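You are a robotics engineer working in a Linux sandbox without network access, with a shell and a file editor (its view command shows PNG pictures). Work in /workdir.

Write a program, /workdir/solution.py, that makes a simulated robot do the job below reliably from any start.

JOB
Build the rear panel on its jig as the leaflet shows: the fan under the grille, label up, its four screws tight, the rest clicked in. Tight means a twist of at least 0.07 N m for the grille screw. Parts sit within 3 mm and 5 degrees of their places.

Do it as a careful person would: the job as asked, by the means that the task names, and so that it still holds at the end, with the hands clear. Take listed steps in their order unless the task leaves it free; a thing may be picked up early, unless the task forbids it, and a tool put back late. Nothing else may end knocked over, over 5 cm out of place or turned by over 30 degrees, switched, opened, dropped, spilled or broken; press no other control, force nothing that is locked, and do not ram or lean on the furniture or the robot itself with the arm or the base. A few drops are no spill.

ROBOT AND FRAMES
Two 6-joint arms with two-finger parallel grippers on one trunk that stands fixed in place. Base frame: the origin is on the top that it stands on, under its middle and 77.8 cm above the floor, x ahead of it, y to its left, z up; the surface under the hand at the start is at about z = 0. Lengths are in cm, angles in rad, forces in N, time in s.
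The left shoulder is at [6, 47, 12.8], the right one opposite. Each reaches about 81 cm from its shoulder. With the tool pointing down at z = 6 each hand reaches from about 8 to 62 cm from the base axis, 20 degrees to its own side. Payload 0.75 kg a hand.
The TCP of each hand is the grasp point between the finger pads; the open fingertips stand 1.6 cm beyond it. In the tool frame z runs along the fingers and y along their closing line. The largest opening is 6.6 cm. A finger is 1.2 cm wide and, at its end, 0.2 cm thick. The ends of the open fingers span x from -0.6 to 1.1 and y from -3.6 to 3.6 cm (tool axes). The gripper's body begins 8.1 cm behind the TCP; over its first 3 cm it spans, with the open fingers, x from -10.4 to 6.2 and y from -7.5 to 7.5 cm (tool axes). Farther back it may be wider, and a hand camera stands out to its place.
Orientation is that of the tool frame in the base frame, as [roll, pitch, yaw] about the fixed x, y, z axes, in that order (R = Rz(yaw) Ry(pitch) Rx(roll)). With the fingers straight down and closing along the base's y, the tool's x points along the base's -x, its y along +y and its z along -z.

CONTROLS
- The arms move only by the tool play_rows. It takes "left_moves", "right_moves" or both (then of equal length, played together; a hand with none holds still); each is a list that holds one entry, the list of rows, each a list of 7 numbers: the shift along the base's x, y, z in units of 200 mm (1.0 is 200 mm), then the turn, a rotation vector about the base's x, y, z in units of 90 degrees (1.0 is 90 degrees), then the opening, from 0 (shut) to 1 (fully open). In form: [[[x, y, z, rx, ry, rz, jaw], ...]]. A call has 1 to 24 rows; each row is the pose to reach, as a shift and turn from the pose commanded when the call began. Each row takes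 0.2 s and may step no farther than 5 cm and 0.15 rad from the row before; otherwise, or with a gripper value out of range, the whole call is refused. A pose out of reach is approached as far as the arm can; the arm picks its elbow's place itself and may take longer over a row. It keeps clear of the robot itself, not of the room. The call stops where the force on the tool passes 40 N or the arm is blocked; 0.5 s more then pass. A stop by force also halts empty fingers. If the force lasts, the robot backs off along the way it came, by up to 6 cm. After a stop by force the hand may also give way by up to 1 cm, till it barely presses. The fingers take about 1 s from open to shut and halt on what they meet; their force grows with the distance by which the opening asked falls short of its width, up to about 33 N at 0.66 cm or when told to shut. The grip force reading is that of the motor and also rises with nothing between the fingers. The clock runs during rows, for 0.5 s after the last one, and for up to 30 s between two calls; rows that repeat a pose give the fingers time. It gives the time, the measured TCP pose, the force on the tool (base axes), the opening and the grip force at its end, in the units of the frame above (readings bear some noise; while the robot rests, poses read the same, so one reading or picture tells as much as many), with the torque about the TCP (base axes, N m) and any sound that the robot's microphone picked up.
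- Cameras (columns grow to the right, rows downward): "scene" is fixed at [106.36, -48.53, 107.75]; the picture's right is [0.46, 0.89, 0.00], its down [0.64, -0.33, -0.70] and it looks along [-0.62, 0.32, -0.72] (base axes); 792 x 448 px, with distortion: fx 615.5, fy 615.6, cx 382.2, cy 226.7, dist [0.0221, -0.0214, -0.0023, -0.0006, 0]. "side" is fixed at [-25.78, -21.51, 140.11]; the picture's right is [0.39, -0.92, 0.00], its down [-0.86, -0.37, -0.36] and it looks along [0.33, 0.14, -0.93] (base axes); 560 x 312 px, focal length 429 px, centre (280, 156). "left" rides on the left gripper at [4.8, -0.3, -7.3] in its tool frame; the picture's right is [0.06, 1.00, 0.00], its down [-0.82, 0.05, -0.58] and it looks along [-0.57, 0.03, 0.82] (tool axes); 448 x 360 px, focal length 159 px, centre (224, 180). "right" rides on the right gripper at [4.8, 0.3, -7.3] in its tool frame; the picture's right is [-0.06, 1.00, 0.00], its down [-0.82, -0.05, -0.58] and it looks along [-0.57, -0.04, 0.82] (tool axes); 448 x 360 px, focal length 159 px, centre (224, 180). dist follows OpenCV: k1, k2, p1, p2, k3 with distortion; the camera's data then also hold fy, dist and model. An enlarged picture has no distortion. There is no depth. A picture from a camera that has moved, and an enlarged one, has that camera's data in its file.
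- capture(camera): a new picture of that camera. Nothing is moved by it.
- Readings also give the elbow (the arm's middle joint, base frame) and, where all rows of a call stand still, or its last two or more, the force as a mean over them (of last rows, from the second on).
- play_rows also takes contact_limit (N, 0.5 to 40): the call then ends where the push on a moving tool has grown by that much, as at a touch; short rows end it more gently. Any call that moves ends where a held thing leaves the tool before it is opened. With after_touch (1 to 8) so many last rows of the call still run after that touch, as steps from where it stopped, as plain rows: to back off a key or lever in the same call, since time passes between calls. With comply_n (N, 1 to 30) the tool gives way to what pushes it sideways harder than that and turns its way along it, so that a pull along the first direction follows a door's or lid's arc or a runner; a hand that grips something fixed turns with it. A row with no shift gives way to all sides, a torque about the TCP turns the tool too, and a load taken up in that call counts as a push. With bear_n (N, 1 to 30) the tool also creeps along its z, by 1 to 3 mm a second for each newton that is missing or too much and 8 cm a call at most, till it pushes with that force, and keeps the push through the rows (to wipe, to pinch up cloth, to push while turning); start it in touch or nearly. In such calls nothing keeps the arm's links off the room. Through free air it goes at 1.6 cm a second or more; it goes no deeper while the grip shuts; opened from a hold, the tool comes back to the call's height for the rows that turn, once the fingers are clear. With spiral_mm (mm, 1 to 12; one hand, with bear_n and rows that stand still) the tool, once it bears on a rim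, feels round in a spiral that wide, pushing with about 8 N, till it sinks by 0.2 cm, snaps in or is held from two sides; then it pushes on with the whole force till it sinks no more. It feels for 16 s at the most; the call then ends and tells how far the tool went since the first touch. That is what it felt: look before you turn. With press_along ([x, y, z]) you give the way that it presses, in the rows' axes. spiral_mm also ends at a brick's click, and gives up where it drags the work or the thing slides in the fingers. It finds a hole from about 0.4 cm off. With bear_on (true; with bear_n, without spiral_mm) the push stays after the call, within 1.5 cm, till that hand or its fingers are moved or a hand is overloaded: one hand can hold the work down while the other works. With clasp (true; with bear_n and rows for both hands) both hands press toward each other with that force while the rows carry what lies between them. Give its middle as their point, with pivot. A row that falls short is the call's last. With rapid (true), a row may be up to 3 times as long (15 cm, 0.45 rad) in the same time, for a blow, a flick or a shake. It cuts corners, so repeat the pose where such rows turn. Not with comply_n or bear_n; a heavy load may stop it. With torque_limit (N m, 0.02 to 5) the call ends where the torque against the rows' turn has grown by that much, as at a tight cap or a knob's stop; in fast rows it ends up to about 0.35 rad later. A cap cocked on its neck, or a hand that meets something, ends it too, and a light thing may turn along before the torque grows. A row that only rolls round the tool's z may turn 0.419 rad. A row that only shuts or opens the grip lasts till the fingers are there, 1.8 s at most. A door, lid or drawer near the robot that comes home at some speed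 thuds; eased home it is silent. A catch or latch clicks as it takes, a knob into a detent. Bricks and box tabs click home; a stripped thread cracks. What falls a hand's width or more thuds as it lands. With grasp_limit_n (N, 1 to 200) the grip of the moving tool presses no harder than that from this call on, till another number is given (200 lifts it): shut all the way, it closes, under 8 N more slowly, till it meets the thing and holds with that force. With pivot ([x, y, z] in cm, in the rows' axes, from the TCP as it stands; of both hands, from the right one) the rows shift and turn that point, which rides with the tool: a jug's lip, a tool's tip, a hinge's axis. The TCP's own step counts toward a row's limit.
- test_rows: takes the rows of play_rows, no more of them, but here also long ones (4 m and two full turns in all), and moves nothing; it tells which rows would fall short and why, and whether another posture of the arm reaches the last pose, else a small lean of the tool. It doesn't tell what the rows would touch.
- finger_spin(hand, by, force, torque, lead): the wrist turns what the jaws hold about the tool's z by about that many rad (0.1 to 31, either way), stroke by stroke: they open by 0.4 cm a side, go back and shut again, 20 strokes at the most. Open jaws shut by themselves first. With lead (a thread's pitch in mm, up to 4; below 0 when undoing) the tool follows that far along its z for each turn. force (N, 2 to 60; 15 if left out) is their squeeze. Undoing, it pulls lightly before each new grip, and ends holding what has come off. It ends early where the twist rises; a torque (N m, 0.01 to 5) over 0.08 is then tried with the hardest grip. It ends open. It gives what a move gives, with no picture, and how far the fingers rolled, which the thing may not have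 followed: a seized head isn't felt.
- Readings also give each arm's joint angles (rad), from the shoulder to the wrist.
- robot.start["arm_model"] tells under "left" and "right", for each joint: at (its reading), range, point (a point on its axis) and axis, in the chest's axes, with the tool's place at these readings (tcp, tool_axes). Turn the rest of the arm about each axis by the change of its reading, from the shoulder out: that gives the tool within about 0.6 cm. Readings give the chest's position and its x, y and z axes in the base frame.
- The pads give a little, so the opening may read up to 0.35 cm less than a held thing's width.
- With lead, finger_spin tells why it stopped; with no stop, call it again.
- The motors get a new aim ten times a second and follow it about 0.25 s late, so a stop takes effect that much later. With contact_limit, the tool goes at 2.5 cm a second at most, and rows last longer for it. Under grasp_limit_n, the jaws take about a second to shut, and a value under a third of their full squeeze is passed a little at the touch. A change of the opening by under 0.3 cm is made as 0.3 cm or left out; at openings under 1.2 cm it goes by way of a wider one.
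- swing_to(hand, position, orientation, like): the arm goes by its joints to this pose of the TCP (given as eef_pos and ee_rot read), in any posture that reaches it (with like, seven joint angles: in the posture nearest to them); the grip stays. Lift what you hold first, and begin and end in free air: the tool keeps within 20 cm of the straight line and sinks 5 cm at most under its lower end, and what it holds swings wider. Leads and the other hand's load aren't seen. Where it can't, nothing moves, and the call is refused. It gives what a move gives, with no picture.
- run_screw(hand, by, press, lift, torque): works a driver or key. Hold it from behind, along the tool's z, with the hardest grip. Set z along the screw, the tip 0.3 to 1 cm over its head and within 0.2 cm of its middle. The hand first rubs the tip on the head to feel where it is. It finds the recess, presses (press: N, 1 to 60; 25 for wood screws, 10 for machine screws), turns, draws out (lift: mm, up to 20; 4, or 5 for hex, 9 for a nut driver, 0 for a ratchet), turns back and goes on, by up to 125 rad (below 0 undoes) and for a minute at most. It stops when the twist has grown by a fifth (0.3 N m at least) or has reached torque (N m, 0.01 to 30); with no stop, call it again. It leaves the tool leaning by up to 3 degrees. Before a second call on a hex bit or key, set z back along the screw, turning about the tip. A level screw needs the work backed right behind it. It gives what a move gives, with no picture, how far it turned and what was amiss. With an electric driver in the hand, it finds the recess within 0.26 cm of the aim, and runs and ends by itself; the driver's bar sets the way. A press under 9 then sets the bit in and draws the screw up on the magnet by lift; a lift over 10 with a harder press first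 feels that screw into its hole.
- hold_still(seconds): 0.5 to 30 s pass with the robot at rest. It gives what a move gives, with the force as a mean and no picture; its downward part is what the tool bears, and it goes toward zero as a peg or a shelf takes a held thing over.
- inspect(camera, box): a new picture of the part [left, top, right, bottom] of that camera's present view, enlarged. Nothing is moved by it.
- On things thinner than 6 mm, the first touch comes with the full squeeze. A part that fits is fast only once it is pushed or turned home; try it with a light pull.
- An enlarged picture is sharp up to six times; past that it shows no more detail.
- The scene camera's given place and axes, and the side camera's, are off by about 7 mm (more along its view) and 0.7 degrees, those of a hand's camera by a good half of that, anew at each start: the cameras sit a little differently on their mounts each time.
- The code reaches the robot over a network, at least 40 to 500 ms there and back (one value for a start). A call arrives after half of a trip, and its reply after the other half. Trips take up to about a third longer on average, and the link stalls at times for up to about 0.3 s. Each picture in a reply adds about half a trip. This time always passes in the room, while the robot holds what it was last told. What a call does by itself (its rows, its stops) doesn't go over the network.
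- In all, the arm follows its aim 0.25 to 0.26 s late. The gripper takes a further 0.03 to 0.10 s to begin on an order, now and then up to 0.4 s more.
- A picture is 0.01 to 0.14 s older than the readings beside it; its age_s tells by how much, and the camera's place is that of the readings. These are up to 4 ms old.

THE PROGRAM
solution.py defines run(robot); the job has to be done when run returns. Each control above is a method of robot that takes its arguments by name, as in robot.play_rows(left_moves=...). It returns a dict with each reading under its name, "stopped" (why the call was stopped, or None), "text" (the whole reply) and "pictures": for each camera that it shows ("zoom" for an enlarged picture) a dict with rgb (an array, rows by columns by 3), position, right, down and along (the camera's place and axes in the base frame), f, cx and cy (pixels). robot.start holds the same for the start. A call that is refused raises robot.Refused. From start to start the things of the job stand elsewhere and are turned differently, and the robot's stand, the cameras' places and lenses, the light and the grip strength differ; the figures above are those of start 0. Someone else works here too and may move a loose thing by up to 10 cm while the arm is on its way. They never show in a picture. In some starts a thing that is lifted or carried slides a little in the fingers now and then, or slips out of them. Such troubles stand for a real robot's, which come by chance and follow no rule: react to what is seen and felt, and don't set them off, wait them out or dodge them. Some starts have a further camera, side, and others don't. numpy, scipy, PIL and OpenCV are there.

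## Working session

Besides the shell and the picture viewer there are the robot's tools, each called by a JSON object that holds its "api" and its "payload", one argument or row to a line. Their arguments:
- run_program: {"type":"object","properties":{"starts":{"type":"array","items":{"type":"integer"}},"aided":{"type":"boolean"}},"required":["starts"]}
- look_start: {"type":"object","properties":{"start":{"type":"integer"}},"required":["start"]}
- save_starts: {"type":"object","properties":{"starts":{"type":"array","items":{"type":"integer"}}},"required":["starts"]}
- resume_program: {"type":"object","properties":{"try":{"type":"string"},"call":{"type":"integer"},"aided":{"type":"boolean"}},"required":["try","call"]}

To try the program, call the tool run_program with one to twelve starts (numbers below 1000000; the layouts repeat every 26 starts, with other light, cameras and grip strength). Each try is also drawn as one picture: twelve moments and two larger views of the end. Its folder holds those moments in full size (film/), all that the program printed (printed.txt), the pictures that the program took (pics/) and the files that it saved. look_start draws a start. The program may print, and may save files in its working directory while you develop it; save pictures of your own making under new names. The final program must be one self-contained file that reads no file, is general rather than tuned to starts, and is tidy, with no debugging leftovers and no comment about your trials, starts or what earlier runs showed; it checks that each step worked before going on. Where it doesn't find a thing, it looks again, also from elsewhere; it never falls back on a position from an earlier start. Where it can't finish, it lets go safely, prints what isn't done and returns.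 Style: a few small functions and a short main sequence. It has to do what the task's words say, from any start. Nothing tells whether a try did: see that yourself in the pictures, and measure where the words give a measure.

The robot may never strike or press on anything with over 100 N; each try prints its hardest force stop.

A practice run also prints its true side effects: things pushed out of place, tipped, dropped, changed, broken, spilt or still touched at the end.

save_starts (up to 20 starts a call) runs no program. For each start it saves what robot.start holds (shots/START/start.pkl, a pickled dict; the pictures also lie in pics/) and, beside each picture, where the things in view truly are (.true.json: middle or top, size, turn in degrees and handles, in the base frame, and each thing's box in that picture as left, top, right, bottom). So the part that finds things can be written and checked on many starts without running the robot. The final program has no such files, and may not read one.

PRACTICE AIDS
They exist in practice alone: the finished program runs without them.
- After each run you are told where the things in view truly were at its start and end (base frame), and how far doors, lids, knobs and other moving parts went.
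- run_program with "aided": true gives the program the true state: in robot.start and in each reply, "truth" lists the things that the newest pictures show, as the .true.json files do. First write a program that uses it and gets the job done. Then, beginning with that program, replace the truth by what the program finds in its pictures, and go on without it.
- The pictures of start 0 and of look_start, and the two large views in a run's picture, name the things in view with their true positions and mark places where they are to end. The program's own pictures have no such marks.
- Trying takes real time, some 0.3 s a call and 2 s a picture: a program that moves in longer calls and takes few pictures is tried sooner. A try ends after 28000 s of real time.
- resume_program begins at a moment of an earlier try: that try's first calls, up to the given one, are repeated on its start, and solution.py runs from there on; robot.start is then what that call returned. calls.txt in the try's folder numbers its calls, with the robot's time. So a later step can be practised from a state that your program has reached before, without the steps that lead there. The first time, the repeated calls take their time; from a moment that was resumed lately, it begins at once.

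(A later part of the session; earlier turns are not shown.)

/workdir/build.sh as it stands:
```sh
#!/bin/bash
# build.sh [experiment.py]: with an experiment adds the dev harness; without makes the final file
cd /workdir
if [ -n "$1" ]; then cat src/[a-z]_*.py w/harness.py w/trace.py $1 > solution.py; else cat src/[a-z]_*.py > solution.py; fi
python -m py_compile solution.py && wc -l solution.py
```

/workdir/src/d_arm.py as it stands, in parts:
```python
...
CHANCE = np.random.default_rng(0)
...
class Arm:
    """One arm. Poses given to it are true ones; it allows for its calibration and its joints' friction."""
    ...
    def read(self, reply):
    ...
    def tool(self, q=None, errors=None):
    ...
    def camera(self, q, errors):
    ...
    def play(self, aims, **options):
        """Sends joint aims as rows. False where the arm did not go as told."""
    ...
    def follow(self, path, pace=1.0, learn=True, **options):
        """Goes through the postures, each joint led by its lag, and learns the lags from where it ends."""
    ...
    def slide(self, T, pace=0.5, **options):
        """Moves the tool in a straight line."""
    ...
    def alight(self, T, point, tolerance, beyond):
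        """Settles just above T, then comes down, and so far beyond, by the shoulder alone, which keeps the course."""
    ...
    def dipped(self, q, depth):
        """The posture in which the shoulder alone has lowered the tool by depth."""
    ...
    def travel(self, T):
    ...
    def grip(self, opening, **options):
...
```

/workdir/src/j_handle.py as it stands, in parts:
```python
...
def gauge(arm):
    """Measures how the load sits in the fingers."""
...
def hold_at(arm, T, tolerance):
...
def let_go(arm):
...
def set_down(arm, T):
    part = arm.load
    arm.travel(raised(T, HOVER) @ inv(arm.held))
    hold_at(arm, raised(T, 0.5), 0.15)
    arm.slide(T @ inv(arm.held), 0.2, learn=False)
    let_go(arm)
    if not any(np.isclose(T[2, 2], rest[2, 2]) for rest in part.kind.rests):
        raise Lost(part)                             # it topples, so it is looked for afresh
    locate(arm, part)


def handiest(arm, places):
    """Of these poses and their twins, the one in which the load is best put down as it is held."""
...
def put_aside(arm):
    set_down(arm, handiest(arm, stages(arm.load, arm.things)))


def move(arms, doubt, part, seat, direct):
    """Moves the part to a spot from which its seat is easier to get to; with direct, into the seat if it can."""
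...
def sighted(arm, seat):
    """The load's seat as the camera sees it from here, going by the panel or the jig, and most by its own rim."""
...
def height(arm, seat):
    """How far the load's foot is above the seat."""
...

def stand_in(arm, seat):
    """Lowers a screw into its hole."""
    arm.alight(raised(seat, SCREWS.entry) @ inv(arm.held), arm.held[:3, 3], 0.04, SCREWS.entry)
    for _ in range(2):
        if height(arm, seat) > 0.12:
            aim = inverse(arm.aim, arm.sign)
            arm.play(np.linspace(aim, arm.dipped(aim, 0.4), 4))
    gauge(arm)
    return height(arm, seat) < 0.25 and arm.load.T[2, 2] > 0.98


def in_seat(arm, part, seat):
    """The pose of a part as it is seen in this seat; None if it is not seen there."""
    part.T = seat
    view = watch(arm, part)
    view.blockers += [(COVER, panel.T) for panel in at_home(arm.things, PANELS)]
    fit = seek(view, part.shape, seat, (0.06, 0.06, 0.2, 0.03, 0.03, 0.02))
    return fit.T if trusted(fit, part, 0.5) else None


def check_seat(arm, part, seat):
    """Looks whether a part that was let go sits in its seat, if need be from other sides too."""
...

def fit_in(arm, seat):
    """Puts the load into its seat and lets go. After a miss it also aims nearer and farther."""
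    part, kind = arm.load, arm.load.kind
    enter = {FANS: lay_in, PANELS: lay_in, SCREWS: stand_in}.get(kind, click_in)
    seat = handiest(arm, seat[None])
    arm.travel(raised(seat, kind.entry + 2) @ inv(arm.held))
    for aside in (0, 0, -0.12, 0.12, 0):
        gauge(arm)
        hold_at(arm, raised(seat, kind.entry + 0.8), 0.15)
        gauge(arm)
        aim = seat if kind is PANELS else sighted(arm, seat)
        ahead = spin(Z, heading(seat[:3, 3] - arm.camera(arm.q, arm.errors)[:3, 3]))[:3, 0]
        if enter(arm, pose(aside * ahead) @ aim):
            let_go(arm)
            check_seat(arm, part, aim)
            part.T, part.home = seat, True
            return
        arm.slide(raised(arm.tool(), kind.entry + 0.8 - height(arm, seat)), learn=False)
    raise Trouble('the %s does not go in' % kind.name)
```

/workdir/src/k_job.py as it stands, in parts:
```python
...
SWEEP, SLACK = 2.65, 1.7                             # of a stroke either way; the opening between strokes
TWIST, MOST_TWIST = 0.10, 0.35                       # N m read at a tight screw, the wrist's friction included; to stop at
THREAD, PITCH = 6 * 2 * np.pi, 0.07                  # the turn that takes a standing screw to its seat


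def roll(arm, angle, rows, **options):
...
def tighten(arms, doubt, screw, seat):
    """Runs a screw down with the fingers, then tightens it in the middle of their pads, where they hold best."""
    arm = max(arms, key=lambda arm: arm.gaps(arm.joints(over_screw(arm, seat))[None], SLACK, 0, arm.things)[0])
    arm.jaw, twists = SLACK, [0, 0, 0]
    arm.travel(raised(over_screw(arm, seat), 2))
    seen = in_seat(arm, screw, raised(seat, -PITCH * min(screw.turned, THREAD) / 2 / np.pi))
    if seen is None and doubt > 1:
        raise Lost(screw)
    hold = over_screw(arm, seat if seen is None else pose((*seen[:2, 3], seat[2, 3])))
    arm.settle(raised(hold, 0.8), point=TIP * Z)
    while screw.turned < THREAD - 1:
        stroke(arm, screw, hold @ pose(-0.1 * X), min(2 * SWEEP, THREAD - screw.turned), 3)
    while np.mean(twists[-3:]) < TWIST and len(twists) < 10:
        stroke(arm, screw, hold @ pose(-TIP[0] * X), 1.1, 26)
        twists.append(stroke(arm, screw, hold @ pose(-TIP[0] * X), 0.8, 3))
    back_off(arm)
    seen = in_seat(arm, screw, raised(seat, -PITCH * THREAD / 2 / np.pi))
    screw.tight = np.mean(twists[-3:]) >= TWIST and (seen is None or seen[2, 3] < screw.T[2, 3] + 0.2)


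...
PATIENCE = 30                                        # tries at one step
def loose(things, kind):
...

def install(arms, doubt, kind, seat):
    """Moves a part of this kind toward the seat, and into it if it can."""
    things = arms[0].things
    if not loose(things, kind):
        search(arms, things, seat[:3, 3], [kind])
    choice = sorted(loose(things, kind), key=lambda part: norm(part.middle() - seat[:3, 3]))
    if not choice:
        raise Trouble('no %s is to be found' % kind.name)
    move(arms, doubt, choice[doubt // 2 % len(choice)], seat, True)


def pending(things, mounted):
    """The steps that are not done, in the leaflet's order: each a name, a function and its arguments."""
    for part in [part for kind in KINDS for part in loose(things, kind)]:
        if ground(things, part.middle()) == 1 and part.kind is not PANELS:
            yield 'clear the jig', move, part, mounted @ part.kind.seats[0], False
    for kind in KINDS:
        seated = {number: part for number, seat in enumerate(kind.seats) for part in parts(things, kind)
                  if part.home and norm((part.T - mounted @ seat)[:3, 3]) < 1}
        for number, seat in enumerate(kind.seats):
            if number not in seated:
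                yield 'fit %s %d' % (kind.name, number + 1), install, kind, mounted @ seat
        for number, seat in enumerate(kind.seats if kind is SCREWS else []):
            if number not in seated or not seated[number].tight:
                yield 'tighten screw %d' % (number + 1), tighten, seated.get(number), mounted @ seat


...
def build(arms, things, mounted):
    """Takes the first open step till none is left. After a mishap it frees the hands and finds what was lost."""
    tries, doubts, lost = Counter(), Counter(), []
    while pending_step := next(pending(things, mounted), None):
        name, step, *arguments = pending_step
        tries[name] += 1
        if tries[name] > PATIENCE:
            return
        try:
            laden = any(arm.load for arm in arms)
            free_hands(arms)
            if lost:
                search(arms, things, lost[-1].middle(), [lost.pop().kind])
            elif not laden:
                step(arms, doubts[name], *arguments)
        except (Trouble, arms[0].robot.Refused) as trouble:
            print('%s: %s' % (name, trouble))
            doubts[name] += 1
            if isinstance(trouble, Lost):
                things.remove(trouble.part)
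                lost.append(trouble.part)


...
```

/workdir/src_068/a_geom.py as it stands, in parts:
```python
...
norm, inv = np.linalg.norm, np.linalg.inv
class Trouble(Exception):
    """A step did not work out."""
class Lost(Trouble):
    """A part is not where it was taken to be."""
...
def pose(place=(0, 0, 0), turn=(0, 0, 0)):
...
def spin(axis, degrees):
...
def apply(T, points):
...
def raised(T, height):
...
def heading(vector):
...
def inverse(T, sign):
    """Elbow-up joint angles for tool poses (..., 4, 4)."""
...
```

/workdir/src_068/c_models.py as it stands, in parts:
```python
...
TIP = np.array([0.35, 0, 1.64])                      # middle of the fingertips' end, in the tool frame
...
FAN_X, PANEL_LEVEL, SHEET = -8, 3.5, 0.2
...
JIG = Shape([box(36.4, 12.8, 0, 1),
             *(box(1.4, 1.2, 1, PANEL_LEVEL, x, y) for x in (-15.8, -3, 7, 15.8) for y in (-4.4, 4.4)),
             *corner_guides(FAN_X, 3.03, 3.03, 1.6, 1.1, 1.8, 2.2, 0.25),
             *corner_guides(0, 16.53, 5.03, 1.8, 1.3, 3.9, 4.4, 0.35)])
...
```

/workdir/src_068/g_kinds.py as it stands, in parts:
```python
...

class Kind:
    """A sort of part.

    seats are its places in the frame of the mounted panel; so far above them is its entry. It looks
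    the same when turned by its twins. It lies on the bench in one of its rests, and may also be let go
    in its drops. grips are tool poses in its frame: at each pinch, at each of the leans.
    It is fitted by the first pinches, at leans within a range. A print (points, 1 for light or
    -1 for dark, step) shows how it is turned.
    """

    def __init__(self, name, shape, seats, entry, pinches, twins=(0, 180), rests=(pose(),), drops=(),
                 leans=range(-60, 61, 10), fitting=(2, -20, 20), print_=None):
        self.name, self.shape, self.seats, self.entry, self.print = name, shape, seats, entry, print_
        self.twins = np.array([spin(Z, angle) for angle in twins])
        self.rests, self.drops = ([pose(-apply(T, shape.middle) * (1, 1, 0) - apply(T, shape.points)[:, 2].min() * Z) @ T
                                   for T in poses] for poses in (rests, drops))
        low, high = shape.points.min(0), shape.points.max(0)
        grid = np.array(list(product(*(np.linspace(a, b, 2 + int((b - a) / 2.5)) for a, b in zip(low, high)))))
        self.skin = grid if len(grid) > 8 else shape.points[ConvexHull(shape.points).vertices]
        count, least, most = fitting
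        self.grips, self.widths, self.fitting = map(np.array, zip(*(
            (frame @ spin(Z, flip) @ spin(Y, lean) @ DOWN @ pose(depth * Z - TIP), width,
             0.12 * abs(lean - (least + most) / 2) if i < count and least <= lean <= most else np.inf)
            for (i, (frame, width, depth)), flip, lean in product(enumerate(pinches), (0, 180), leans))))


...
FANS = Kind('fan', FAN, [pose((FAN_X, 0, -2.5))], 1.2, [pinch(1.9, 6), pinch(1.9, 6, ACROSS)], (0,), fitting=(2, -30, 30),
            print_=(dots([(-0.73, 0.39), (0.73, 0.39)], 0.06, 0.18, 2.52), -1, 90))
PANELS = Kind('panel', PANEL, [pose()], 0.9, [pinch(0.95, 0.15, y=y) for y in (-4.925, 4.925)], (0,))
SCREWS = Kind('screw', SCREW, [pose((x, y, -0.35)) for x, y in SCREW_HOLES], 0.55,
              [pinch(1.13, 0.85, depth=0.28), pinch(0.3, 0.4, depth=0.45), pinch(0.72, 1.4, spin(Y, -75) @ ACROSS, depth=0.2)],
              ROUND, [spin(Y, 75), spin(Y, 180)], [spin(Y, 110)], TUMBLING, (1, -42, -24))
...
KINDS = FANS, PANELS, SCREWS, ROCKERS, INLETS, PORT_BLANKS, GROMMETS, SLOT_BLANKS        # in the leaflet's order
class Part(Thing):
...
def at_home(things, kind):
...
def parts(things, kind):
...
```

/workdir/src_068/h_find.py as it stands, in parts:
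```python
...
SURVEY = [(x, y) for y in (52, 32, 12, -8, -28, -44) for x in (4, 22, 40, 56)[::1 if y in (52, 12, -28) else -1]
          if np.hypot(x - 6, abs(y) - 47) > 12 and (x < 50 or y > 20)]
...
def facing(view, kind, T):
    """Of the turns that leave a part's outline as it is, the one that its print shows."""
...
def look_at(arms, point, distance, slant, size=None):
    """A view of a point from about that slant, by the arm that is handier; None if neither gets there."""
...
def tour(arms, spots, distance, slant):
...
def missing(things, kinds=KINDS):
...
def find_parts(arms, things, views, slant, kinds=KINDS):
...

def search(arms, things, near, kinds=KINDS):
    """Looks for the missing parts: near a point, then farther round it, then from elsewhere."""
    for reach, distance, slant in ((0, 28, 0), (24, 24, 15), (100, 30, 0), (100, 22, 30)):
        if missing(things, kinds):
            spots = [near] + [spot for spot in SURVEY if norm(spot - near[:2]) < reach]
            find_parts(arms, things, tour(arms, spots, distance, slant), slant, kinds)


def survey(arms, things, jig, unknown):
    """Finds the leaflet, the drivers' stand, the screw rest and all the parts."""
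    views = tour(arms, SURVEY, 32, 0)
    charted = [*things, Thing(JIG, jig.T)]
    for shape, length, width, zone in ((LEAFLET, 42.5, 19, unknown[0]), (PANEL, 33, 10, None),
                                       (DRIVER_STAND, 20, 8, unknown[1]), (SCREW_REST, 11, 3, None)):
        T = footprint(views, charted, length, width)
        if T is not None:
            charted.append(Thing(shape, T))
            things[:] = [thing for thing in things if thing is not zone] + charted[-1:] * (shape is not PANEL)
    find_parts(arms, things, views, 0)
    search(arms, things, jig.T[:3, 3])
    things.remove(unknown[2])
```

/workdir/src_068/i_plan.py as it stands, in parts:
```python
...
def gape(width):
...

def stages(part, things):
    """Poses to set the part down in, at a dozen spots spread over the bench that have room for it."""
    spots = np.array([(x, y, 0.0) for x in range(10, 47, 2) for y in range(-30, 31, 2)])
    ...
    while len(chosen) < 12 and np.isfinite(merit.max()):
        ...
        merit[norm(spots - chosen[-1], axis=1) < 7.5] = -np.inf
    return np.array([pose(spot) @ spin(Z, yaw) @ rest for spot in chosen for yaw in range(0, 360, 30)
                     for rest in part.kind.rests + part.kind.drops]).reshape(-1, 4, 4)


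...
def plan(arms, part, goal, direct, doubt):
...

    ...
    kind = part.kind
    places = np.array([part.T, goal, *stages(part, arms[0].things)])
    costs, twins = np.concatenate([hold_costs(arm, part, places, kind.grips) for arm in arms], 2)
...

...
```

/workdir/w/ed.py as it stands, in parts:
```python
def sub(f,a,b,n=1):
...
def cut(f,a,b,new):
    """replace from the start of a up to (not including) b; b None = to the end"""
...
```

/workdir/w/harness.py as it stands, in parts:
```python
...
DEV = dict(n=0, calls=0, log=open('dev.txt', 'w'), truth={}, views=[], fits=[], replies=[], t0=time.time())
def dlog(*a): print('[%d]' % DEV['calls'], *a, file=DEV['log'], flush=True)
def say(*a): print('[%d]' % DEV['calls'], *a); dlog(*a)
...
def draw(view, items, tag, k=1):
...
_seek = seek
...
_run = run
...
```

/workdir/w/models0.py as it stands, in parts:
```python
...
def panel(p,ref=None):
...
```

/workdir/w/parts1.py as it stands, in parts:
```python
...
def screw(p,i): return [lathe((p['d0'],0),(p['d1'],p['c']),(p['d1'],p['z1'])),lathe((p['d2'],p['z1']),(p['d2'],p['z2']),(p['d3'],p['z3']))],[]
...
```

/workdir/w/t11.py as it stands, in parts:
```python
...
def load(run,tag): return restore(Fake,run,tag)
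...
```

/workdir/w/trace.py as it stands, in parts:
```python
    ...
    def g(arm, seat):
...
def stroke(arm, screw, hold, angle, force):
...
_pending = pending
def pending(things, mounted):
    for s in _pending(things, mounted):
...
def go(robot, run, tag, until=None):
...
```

```bash
cd /workdir; cat w/ed.py; cp -r src src_069
python - <<'E'
exec(open('/workdir/w/ed.py').read())
# screw entry
cut('j_handle','def stand_in','def in_seat','''def stand_in(arm, seat):
    """Lowers a screw into its hole, trying places close round it. It stays low, as the thread may have caught."""
    ahead = spin(Z, heading(seat[:3, 3] - arm.camera(arm.q, arm.errors)[:3, 3]))
    for aside in ((-0.06, 0, 0), (-0.09, 0.06, 0), (-0.09, -0.06, 0), (0, 0, 0), (-0.16, 0, 0)):
        aim = pose(apply(ahead, aside)) @ raised(seat, SCREWS.entry)
        arm.alight(aim @ inv(arm.held), arm.held[:3, 3], 0.04, SCREWS.entry)
        for _ in range(2):
            if height(arm, seat) > 0.12:
                aim = inverse(arm.aim, arm.sign)
                arm.play(np.linspace(aim, arm.dipped(aim, 0.4), 4))
        gauge(arm)
        if height(arm, seat) < 0.25 and arm.load.T[2, 2] > 0.98:
            return True
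        arm.follow([arm.dipped(arm.q, height(arm, seat) - 0.9)], learn=False)
    return False


''')
cut('j_handle','def fit_in',None,'''def fit_in(arm, seat):
    """Puts the load into its seat and lets go."""
    part, kind = arm.load, arm.load.kind
    enter = {FANS: lay_in, PANELS: lay_in, SCREWS: stand_in}.get(kind, click_in)
    seat = handiest(arm, seat[None])
    arm.travel(raised(seat, kind.entry + 2) @ inv(arm.held))
    for _ in range(3):
        gauge(arm)
        hold_at(arm, raised(seat, kind.entry + 0.8), 0.15)
        gauge(arm)
        aim = seat if kind is PANELS else sighted(arm, seat)
        if enter(arm, aim):
            let_go(arm)
            check_seat(arm, part, aim)
            part.T, part.home = seat, True
            return
        arm.slide(raised(arm.tool(), kind.entry + 0.8 - height(arm, seat)), learn=False)
    raise Trouble('the %s does not go in' % kind.name)
''') if False else None
E
sed -n 1,30p src/a_geom.py | grep -n "class\|import"; sed -n '/^class Trouble/,/^def /p' src/a_geom.py
```

```text
def sub(f,a,b,n=1):
    f='/workdir/'+(f if '/' in f else 'src/'+f+'.py'*(f[-3:]!='.py')); s=open(f).read(); assert s.count(a)==n,(f,a,s.count(a)); open(f,'w').write(s.replace(a,b))
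def cut(f,a,b,new):
    """replace from the start of a up to (not including) b; b None = to the end"""
    f='/workdir/'+(f if '/' in f else 'src/'+f+'.py'*(f[-3:]!='.py')); s=open(f).read(); assert s.count(a)==1,(f,a,s.count(a)); i=s.index(a); j=len(s) if b is None else s.index(b,i); open(f,'w').write(s[:i]+new+s[j:])
5:from collections import Counter
6:from contextlib import suppress
7:from itertools import compress, product
9:import cv2
10:import numpy as np
11:from scipy.optimize import least_squares
12:from scipy.spatial import ConvexHull
13:from scipy.spatial.transform import Rotation
22:class Trouble(Exception):
26:class Lost(Trouble):
class Trouble(Exception):
    """A step did not work out."""


class Lost(Trouble):
    """A part is not where it was taken to be."""

    def __init__(self, part):
        super().__init__('the %s is not where it was' % part.kind.name)
        self.part = part


def pose(place=(0, 0, 0), turn=(0, 0, 0)):
```

```bash
cd /workdir; python - <<'E'
exec(open('/workdir/w/ed.py').read())
cut('j_handle','def fit_in',None,'''def fit_in(arm, seat):
    """Puts the load into its seat and lets go."""
    part, kind = arm.load, arm.load.kind
    enter = {FANS: lay_in, PANELS: lay_in, SCREWS: stand_in}.get(kind, click_in)
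    seat = handiest(arm, seat[None])
    arm.travel(raised(seat, kind.entry + 2) @ inv(arm.held))
    for _ in range(2 if kind is SCREWS else 4):
        gauge(arm)
        hold_at(arm, raised(seat, kind.entry + 0.8), 0.15)
        gauge(arm)
        aim = seat if kind is PANELS else sighted(arm, seat)
        if enter(arm, aim):
            let_go(arm)
            check_seat(arm, part, aim)
            part.T, part.home = seat, True
            return
        arm.slide(raised(arm.tool(), kind.entry + 0.8 - height(arm, seat)), learn=False)
    raise Trouble('the %s does not go in' % kind.name)
''')
sub('j_handle','''        aim = pose(apply(ahead, aside)) @ raised(seat, SCREWS.entry)
        arm.alight(aim @ inv(arm.held), arm.held[:3, 3], 0.04, SCREWS.entry)''','''        mouth = pose(apply(ahead, aside)) @ raised(seat, SCREWS.entry)
        arm.alight(mouth @ inv(arm.held), arm.held[:3, 3], 0.04, SCREWS.entry)''')
# put aside, with a fallback
sub('j_handle','''    set_down(arm, handiest(arm, stages(arm.load, arm.things)))
''','''    """Puts the load down on the bench: on one of its rests, or else just as it hangs."""
    part = arm.load
    try:
        place = handiest(arm, stages(part, arm.things, part.kind.rests + part.kind.drops))
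    except Trouble:
        place = handiest(arm, stages(part, arm.things, [raised(landed(part.shape, part.T), 0.3)]))
    set_down(arm, place)
''')
sub('j_handle',"    if not any(np.isclose(T[2, 2], rest[2, 2]) for rest in part.kind.rests):","    if not any(np.allclose(T[2], rest[2]) for rest in part.kind.rests):")
sub('i_plan','def stages(part, things):\n    """Poses to set the part down in,','def stages(part, things, rests):\n    """Poses to set the part down in,')
sub('i_plan','''for yaw in range(0, 360, 30)
                     for rest in part.kind.rests + part.kind.drops]).reshape(-1, 4, 4)''','''for yaw in range(0, 360, 30) for rest in rests]).reshape(-1, 4, 4)''')
sub('i_plan','*stages(part, arms[0].things)])','*stages(part, arms[0].things, kind.rests + kind.drops)])')
sub('g_kinds','''        self.rests, self.drops = ([pose(-apply(T, shape.middle) * (1, 1, 0) - apply(T, shape.points)[:, 2].min() * Z) @ T
                                   for T in poses] for poses in (rests, drops))
''','''        self.rests, self.drops = [landed(shape, T) for T in rests], [landed(shape, T) for T in drops]
''')
sub('g_kinds','''class Kind:''','''def landed(shape, T):
    """That pose, shifted so that the shape touches the bench with its middle over the origin."""
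    return pose(-apply(T, shape.middle) * (1, 1, 0) - apply(T, shape.points)[:, 2].min() * Z) @ T


class Kind:''')
# search
cut('h_find','def search','def survey','''def rummage(arms, things, kind, last, slant):
    """Looks by its edges for a part that has fallen from its last pose onto the jig or the mounted panel."""
    middle, covered = apply(last, kind.shape.middle), at_home(things, PANELS)
    view = look_at(arms, np.r_[middle[:2], PANEL_LEVEL], kind.shape.radius + 15, slant, 2 * kind.shape.radius + 9)
    fits = []
    for _ in range(200 if view else 0):
        spot = (*CHANCE.normal(middle[:2], 1.5), PANEL_LEVEL + SHEET if covered else CHANCE.uniform(1, 4))
        yaw = CHANCE.normal(heading(last[:3, 0]), 15 if len(kind.rests) == 1 else 180)
        guess = pose(spot) @ spin(Z, yaw) @ kind.rests[CHANCE.integers(len(kind.rests))]
        fit = seek(view, kind.shape, guess, (0.4, 0.4, 0.1 if covered else 0.4, 0.05, 0.05, 0.15))
        if all(norm((fit.T - part.T)[:2, 3]) > 0.8 for part in parts(things, kind)):
            fits.append(fit)
    best = max(fits, key=lambda fit: fit.share, default=None)
    if best and best.share > 0.6:
        things.append(Part(kind, facing(view, kind, best.T)))


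def search(arms, things, last, kinds=KINDS):
    """Looks for missing parts: near the pose where one was last, then farther round it, then from elsewhere."""
    near, jig = last[:3, 3], next(thing for thing in things if thing.shape is JIG)
    for reach, distance, slant in ((0, 28, 0), (24, 24, 15), (100, 30, 0), (100, 22, 30)):
        if missing(things, kinds):
            spots = [near] + [spot for spot in SURVEY if norm(spot - near[:2]) < reach]
            find_parts(arms, things, tour(arms, spots, distance, slant), slant, kinds)
        if len(kinds) == 1 and missing(things, kinds) and JIG.distance(apply(inv(jig.T), near)) < 12:
            rummage(arms, things, kinds[0], last, slant)


''')
sub('h_find',"    search(arms, things, jig.T[:3, 3])","    search(arms, things, jig.T)")
cut('k_job','def install','def pending','''def fetch(arms, doubt, kind, seat):
    """Looks for a part of this kind that has not been found so far."""
    search(arms, arms[0].things, seat, [kind])


def install(arms, doubt, kind, seat):
    """Moves a part of this kind toward the seat, and into it if it can."""
    choice = sorted(loose(arms[0].things, kind), key=lambda part: norm(part.middle() - seat[:3, 3]))
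    move(arms, doubt, choice[doubt // 2 % len(choice)], seat, True)


''')
sub('k_job',"(kind.name, number + 1), install, kind,","(kind.name, number + 1), install if loose(things, kind) else fetch, kind,")
sub('k_job',"        tries[name] += 1\n","        tries[name] += PATIENCE // 3 if step is fetch and not lost else 1\n")
sub('k_job',"search(arms, things, lost[-1].middle(), [lost.pop().kind])","search(arms, things, lost[-1].T, [lost.pop().kind])")
# tightening
sub('k_job','''THREAD, PITCH = 6 * 2 * np.pi, 0.07                  # the turn that takes a standing screw to its seat
''','''THREAD, PITCH = 6 * 2 * np.pi, 0.07                  # the turn that takes a standing screw to its seat
SPARE = 8                                            # so much more, in case the thread caught late
''')
sub('k_job','''    while screw.turned < THREAD - 1:
        stroke(arm, screw, hold @ pose(-0.1 * X), min(2 * SWEEP, THREAD - screw.turned), 3)''','''    while screw.turned < THREAD + SPARE:
        stroke(arm, screw, hold @ pose(-0.1 * X), 2 * SWEEP, 3)''')
sub('k_job',"pose(-TIP[0] * X), 1.1, 26)","pose(-TIP[0] * X), 1.3, 15)")
sub('k_job',"len(twists) < 10:","len(twists) < 9:")
sub('k_job',"twists = SLACK, [0, 0, 0]","twists = SLACK, []")
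sub('k_job',"while np.mean(twists[-3:]) < TWIST and len(twists) < 9:","while len(twists) < 3 or np.mean(twists[-3:]) < TWIST and len(twists) < 7:")
E
cat >> w/trace.py <<'E'
_rummage = rummage
def rummage(arms, things, kind, last, slant):
    global seek
    fits = []; old = seek; t0 = time.process_time()
    def spy(view, *a):
        f = _seek(view, *a); fits.append((view, f)); return f
    seek = spy; n = len(things)
    try: _rummage(arms, things, kind, last, slant)
    finally: seek = old
    if fits:
        top = []
        for v, f in sorted(fits, key=lambda p: -p[1].share):
            if all(norm(apply(f.T, kind.shape.middle) - apply(g.T, kind.shape.middle)) > .8 for g in top): top.append(f)
        dlog('RUMMAGE', kind.name, len(things) > n, [('%.2f' % f.share, apply(f.T, kind.shape.middle).round(1).tolist()) for f in top[:3]], 'hits', sum(f.share > top[0].share - .08 for _, f in fits), '%.0f s' % (time.process_time() - t0))
        draw(v, [(kind.shape, f.T) for f in top[:2]], 'rummage %.2f %.2f' % (top[0].share, top[-1 if len(top) < 2 else 1].share))
_alight = Arm.alight
def _alight2(s, T, point, tolerance, beyond):
    _alight(s, T, point, tolerance, beyond)
    if beyond == SCREWS.entry: dlog('PECK')
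Arm.alight = _alight2
E
cat > exp/drop.py <<'E'
SLIP = {}
_hold_at = hold_at
def hold_at(arm, T, tolerance):
    name = arm.load.kind.name
    if T[2, 3] > 2 and name in SLIP and SLIP[name]:
        d = SLIP[name].pop(0); arm.slide(pose(d) @ arm.tool(), learn=False); part = arm.load; arm.load = None; arm.grip(gape(arm.pinch)); arm.grip(0); part.T = pose(CHANCE.normal(0, .7, 3) * (1, 1, 0)) @ part.T
        say('DROPPED', name); raise Lost(part)
    _hold_at(arm, T, tolerance)
def experiment(robot):
    SLIP.update({'fan': [(1.5, -2, 1)], 'panel': [(2, 1.5, 0)], 'screw': [(0, -3, 0)], 'rocker': [(-1.5, -2, 0)], 'inlet': [(2, -1.5, 0)], 'port blank': [(1.5, 1, 0)], 'grommet': [(-1.8, -.3, 0)], 'slot blank': [(.5, 1, 0)]})
    k = int(robot.start['left_eef_pos'][0] * 100) % 2; say('set', k)
    for name in ('fan', 'panel') if k else ('screw', 'rocker', 'inlet'): SLIP.pop(name)
    DEV['limit'] = 16; _run(robot)
E
./build.sh exp/drop.py; grep -n "stages(" src/*.py w/*.py | cut -c1-140
```

```text
1843 solution.py
src/i_plan.py:42:def stages(part, things, rests):
src/i_plan.py:77:    places = np.array([part.T, goal, *stages(part, arms[0].things, kind.rests + kind.drops)])
src/j_handle.py:110:        place = handiest(arm, stages(part, arm.things, part.kind.rests + part.kind.drops))
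src/j_handle.py:112:        place = handiest(arm, stages(part, arm.things, [raised(landed(part.shape, part.T), 0.3)]))
```

```bash
cd /workdir; python - <<'E'
exec(open('/workdir/w/ed.py').read())
sub('j_handle',"np.allclose(T[2], rest[2])","np.allclose(T[2, 2:], rest[2, 2:])")
E
./build.sh exp/drop.py
```

```text
1843 solution.py
```

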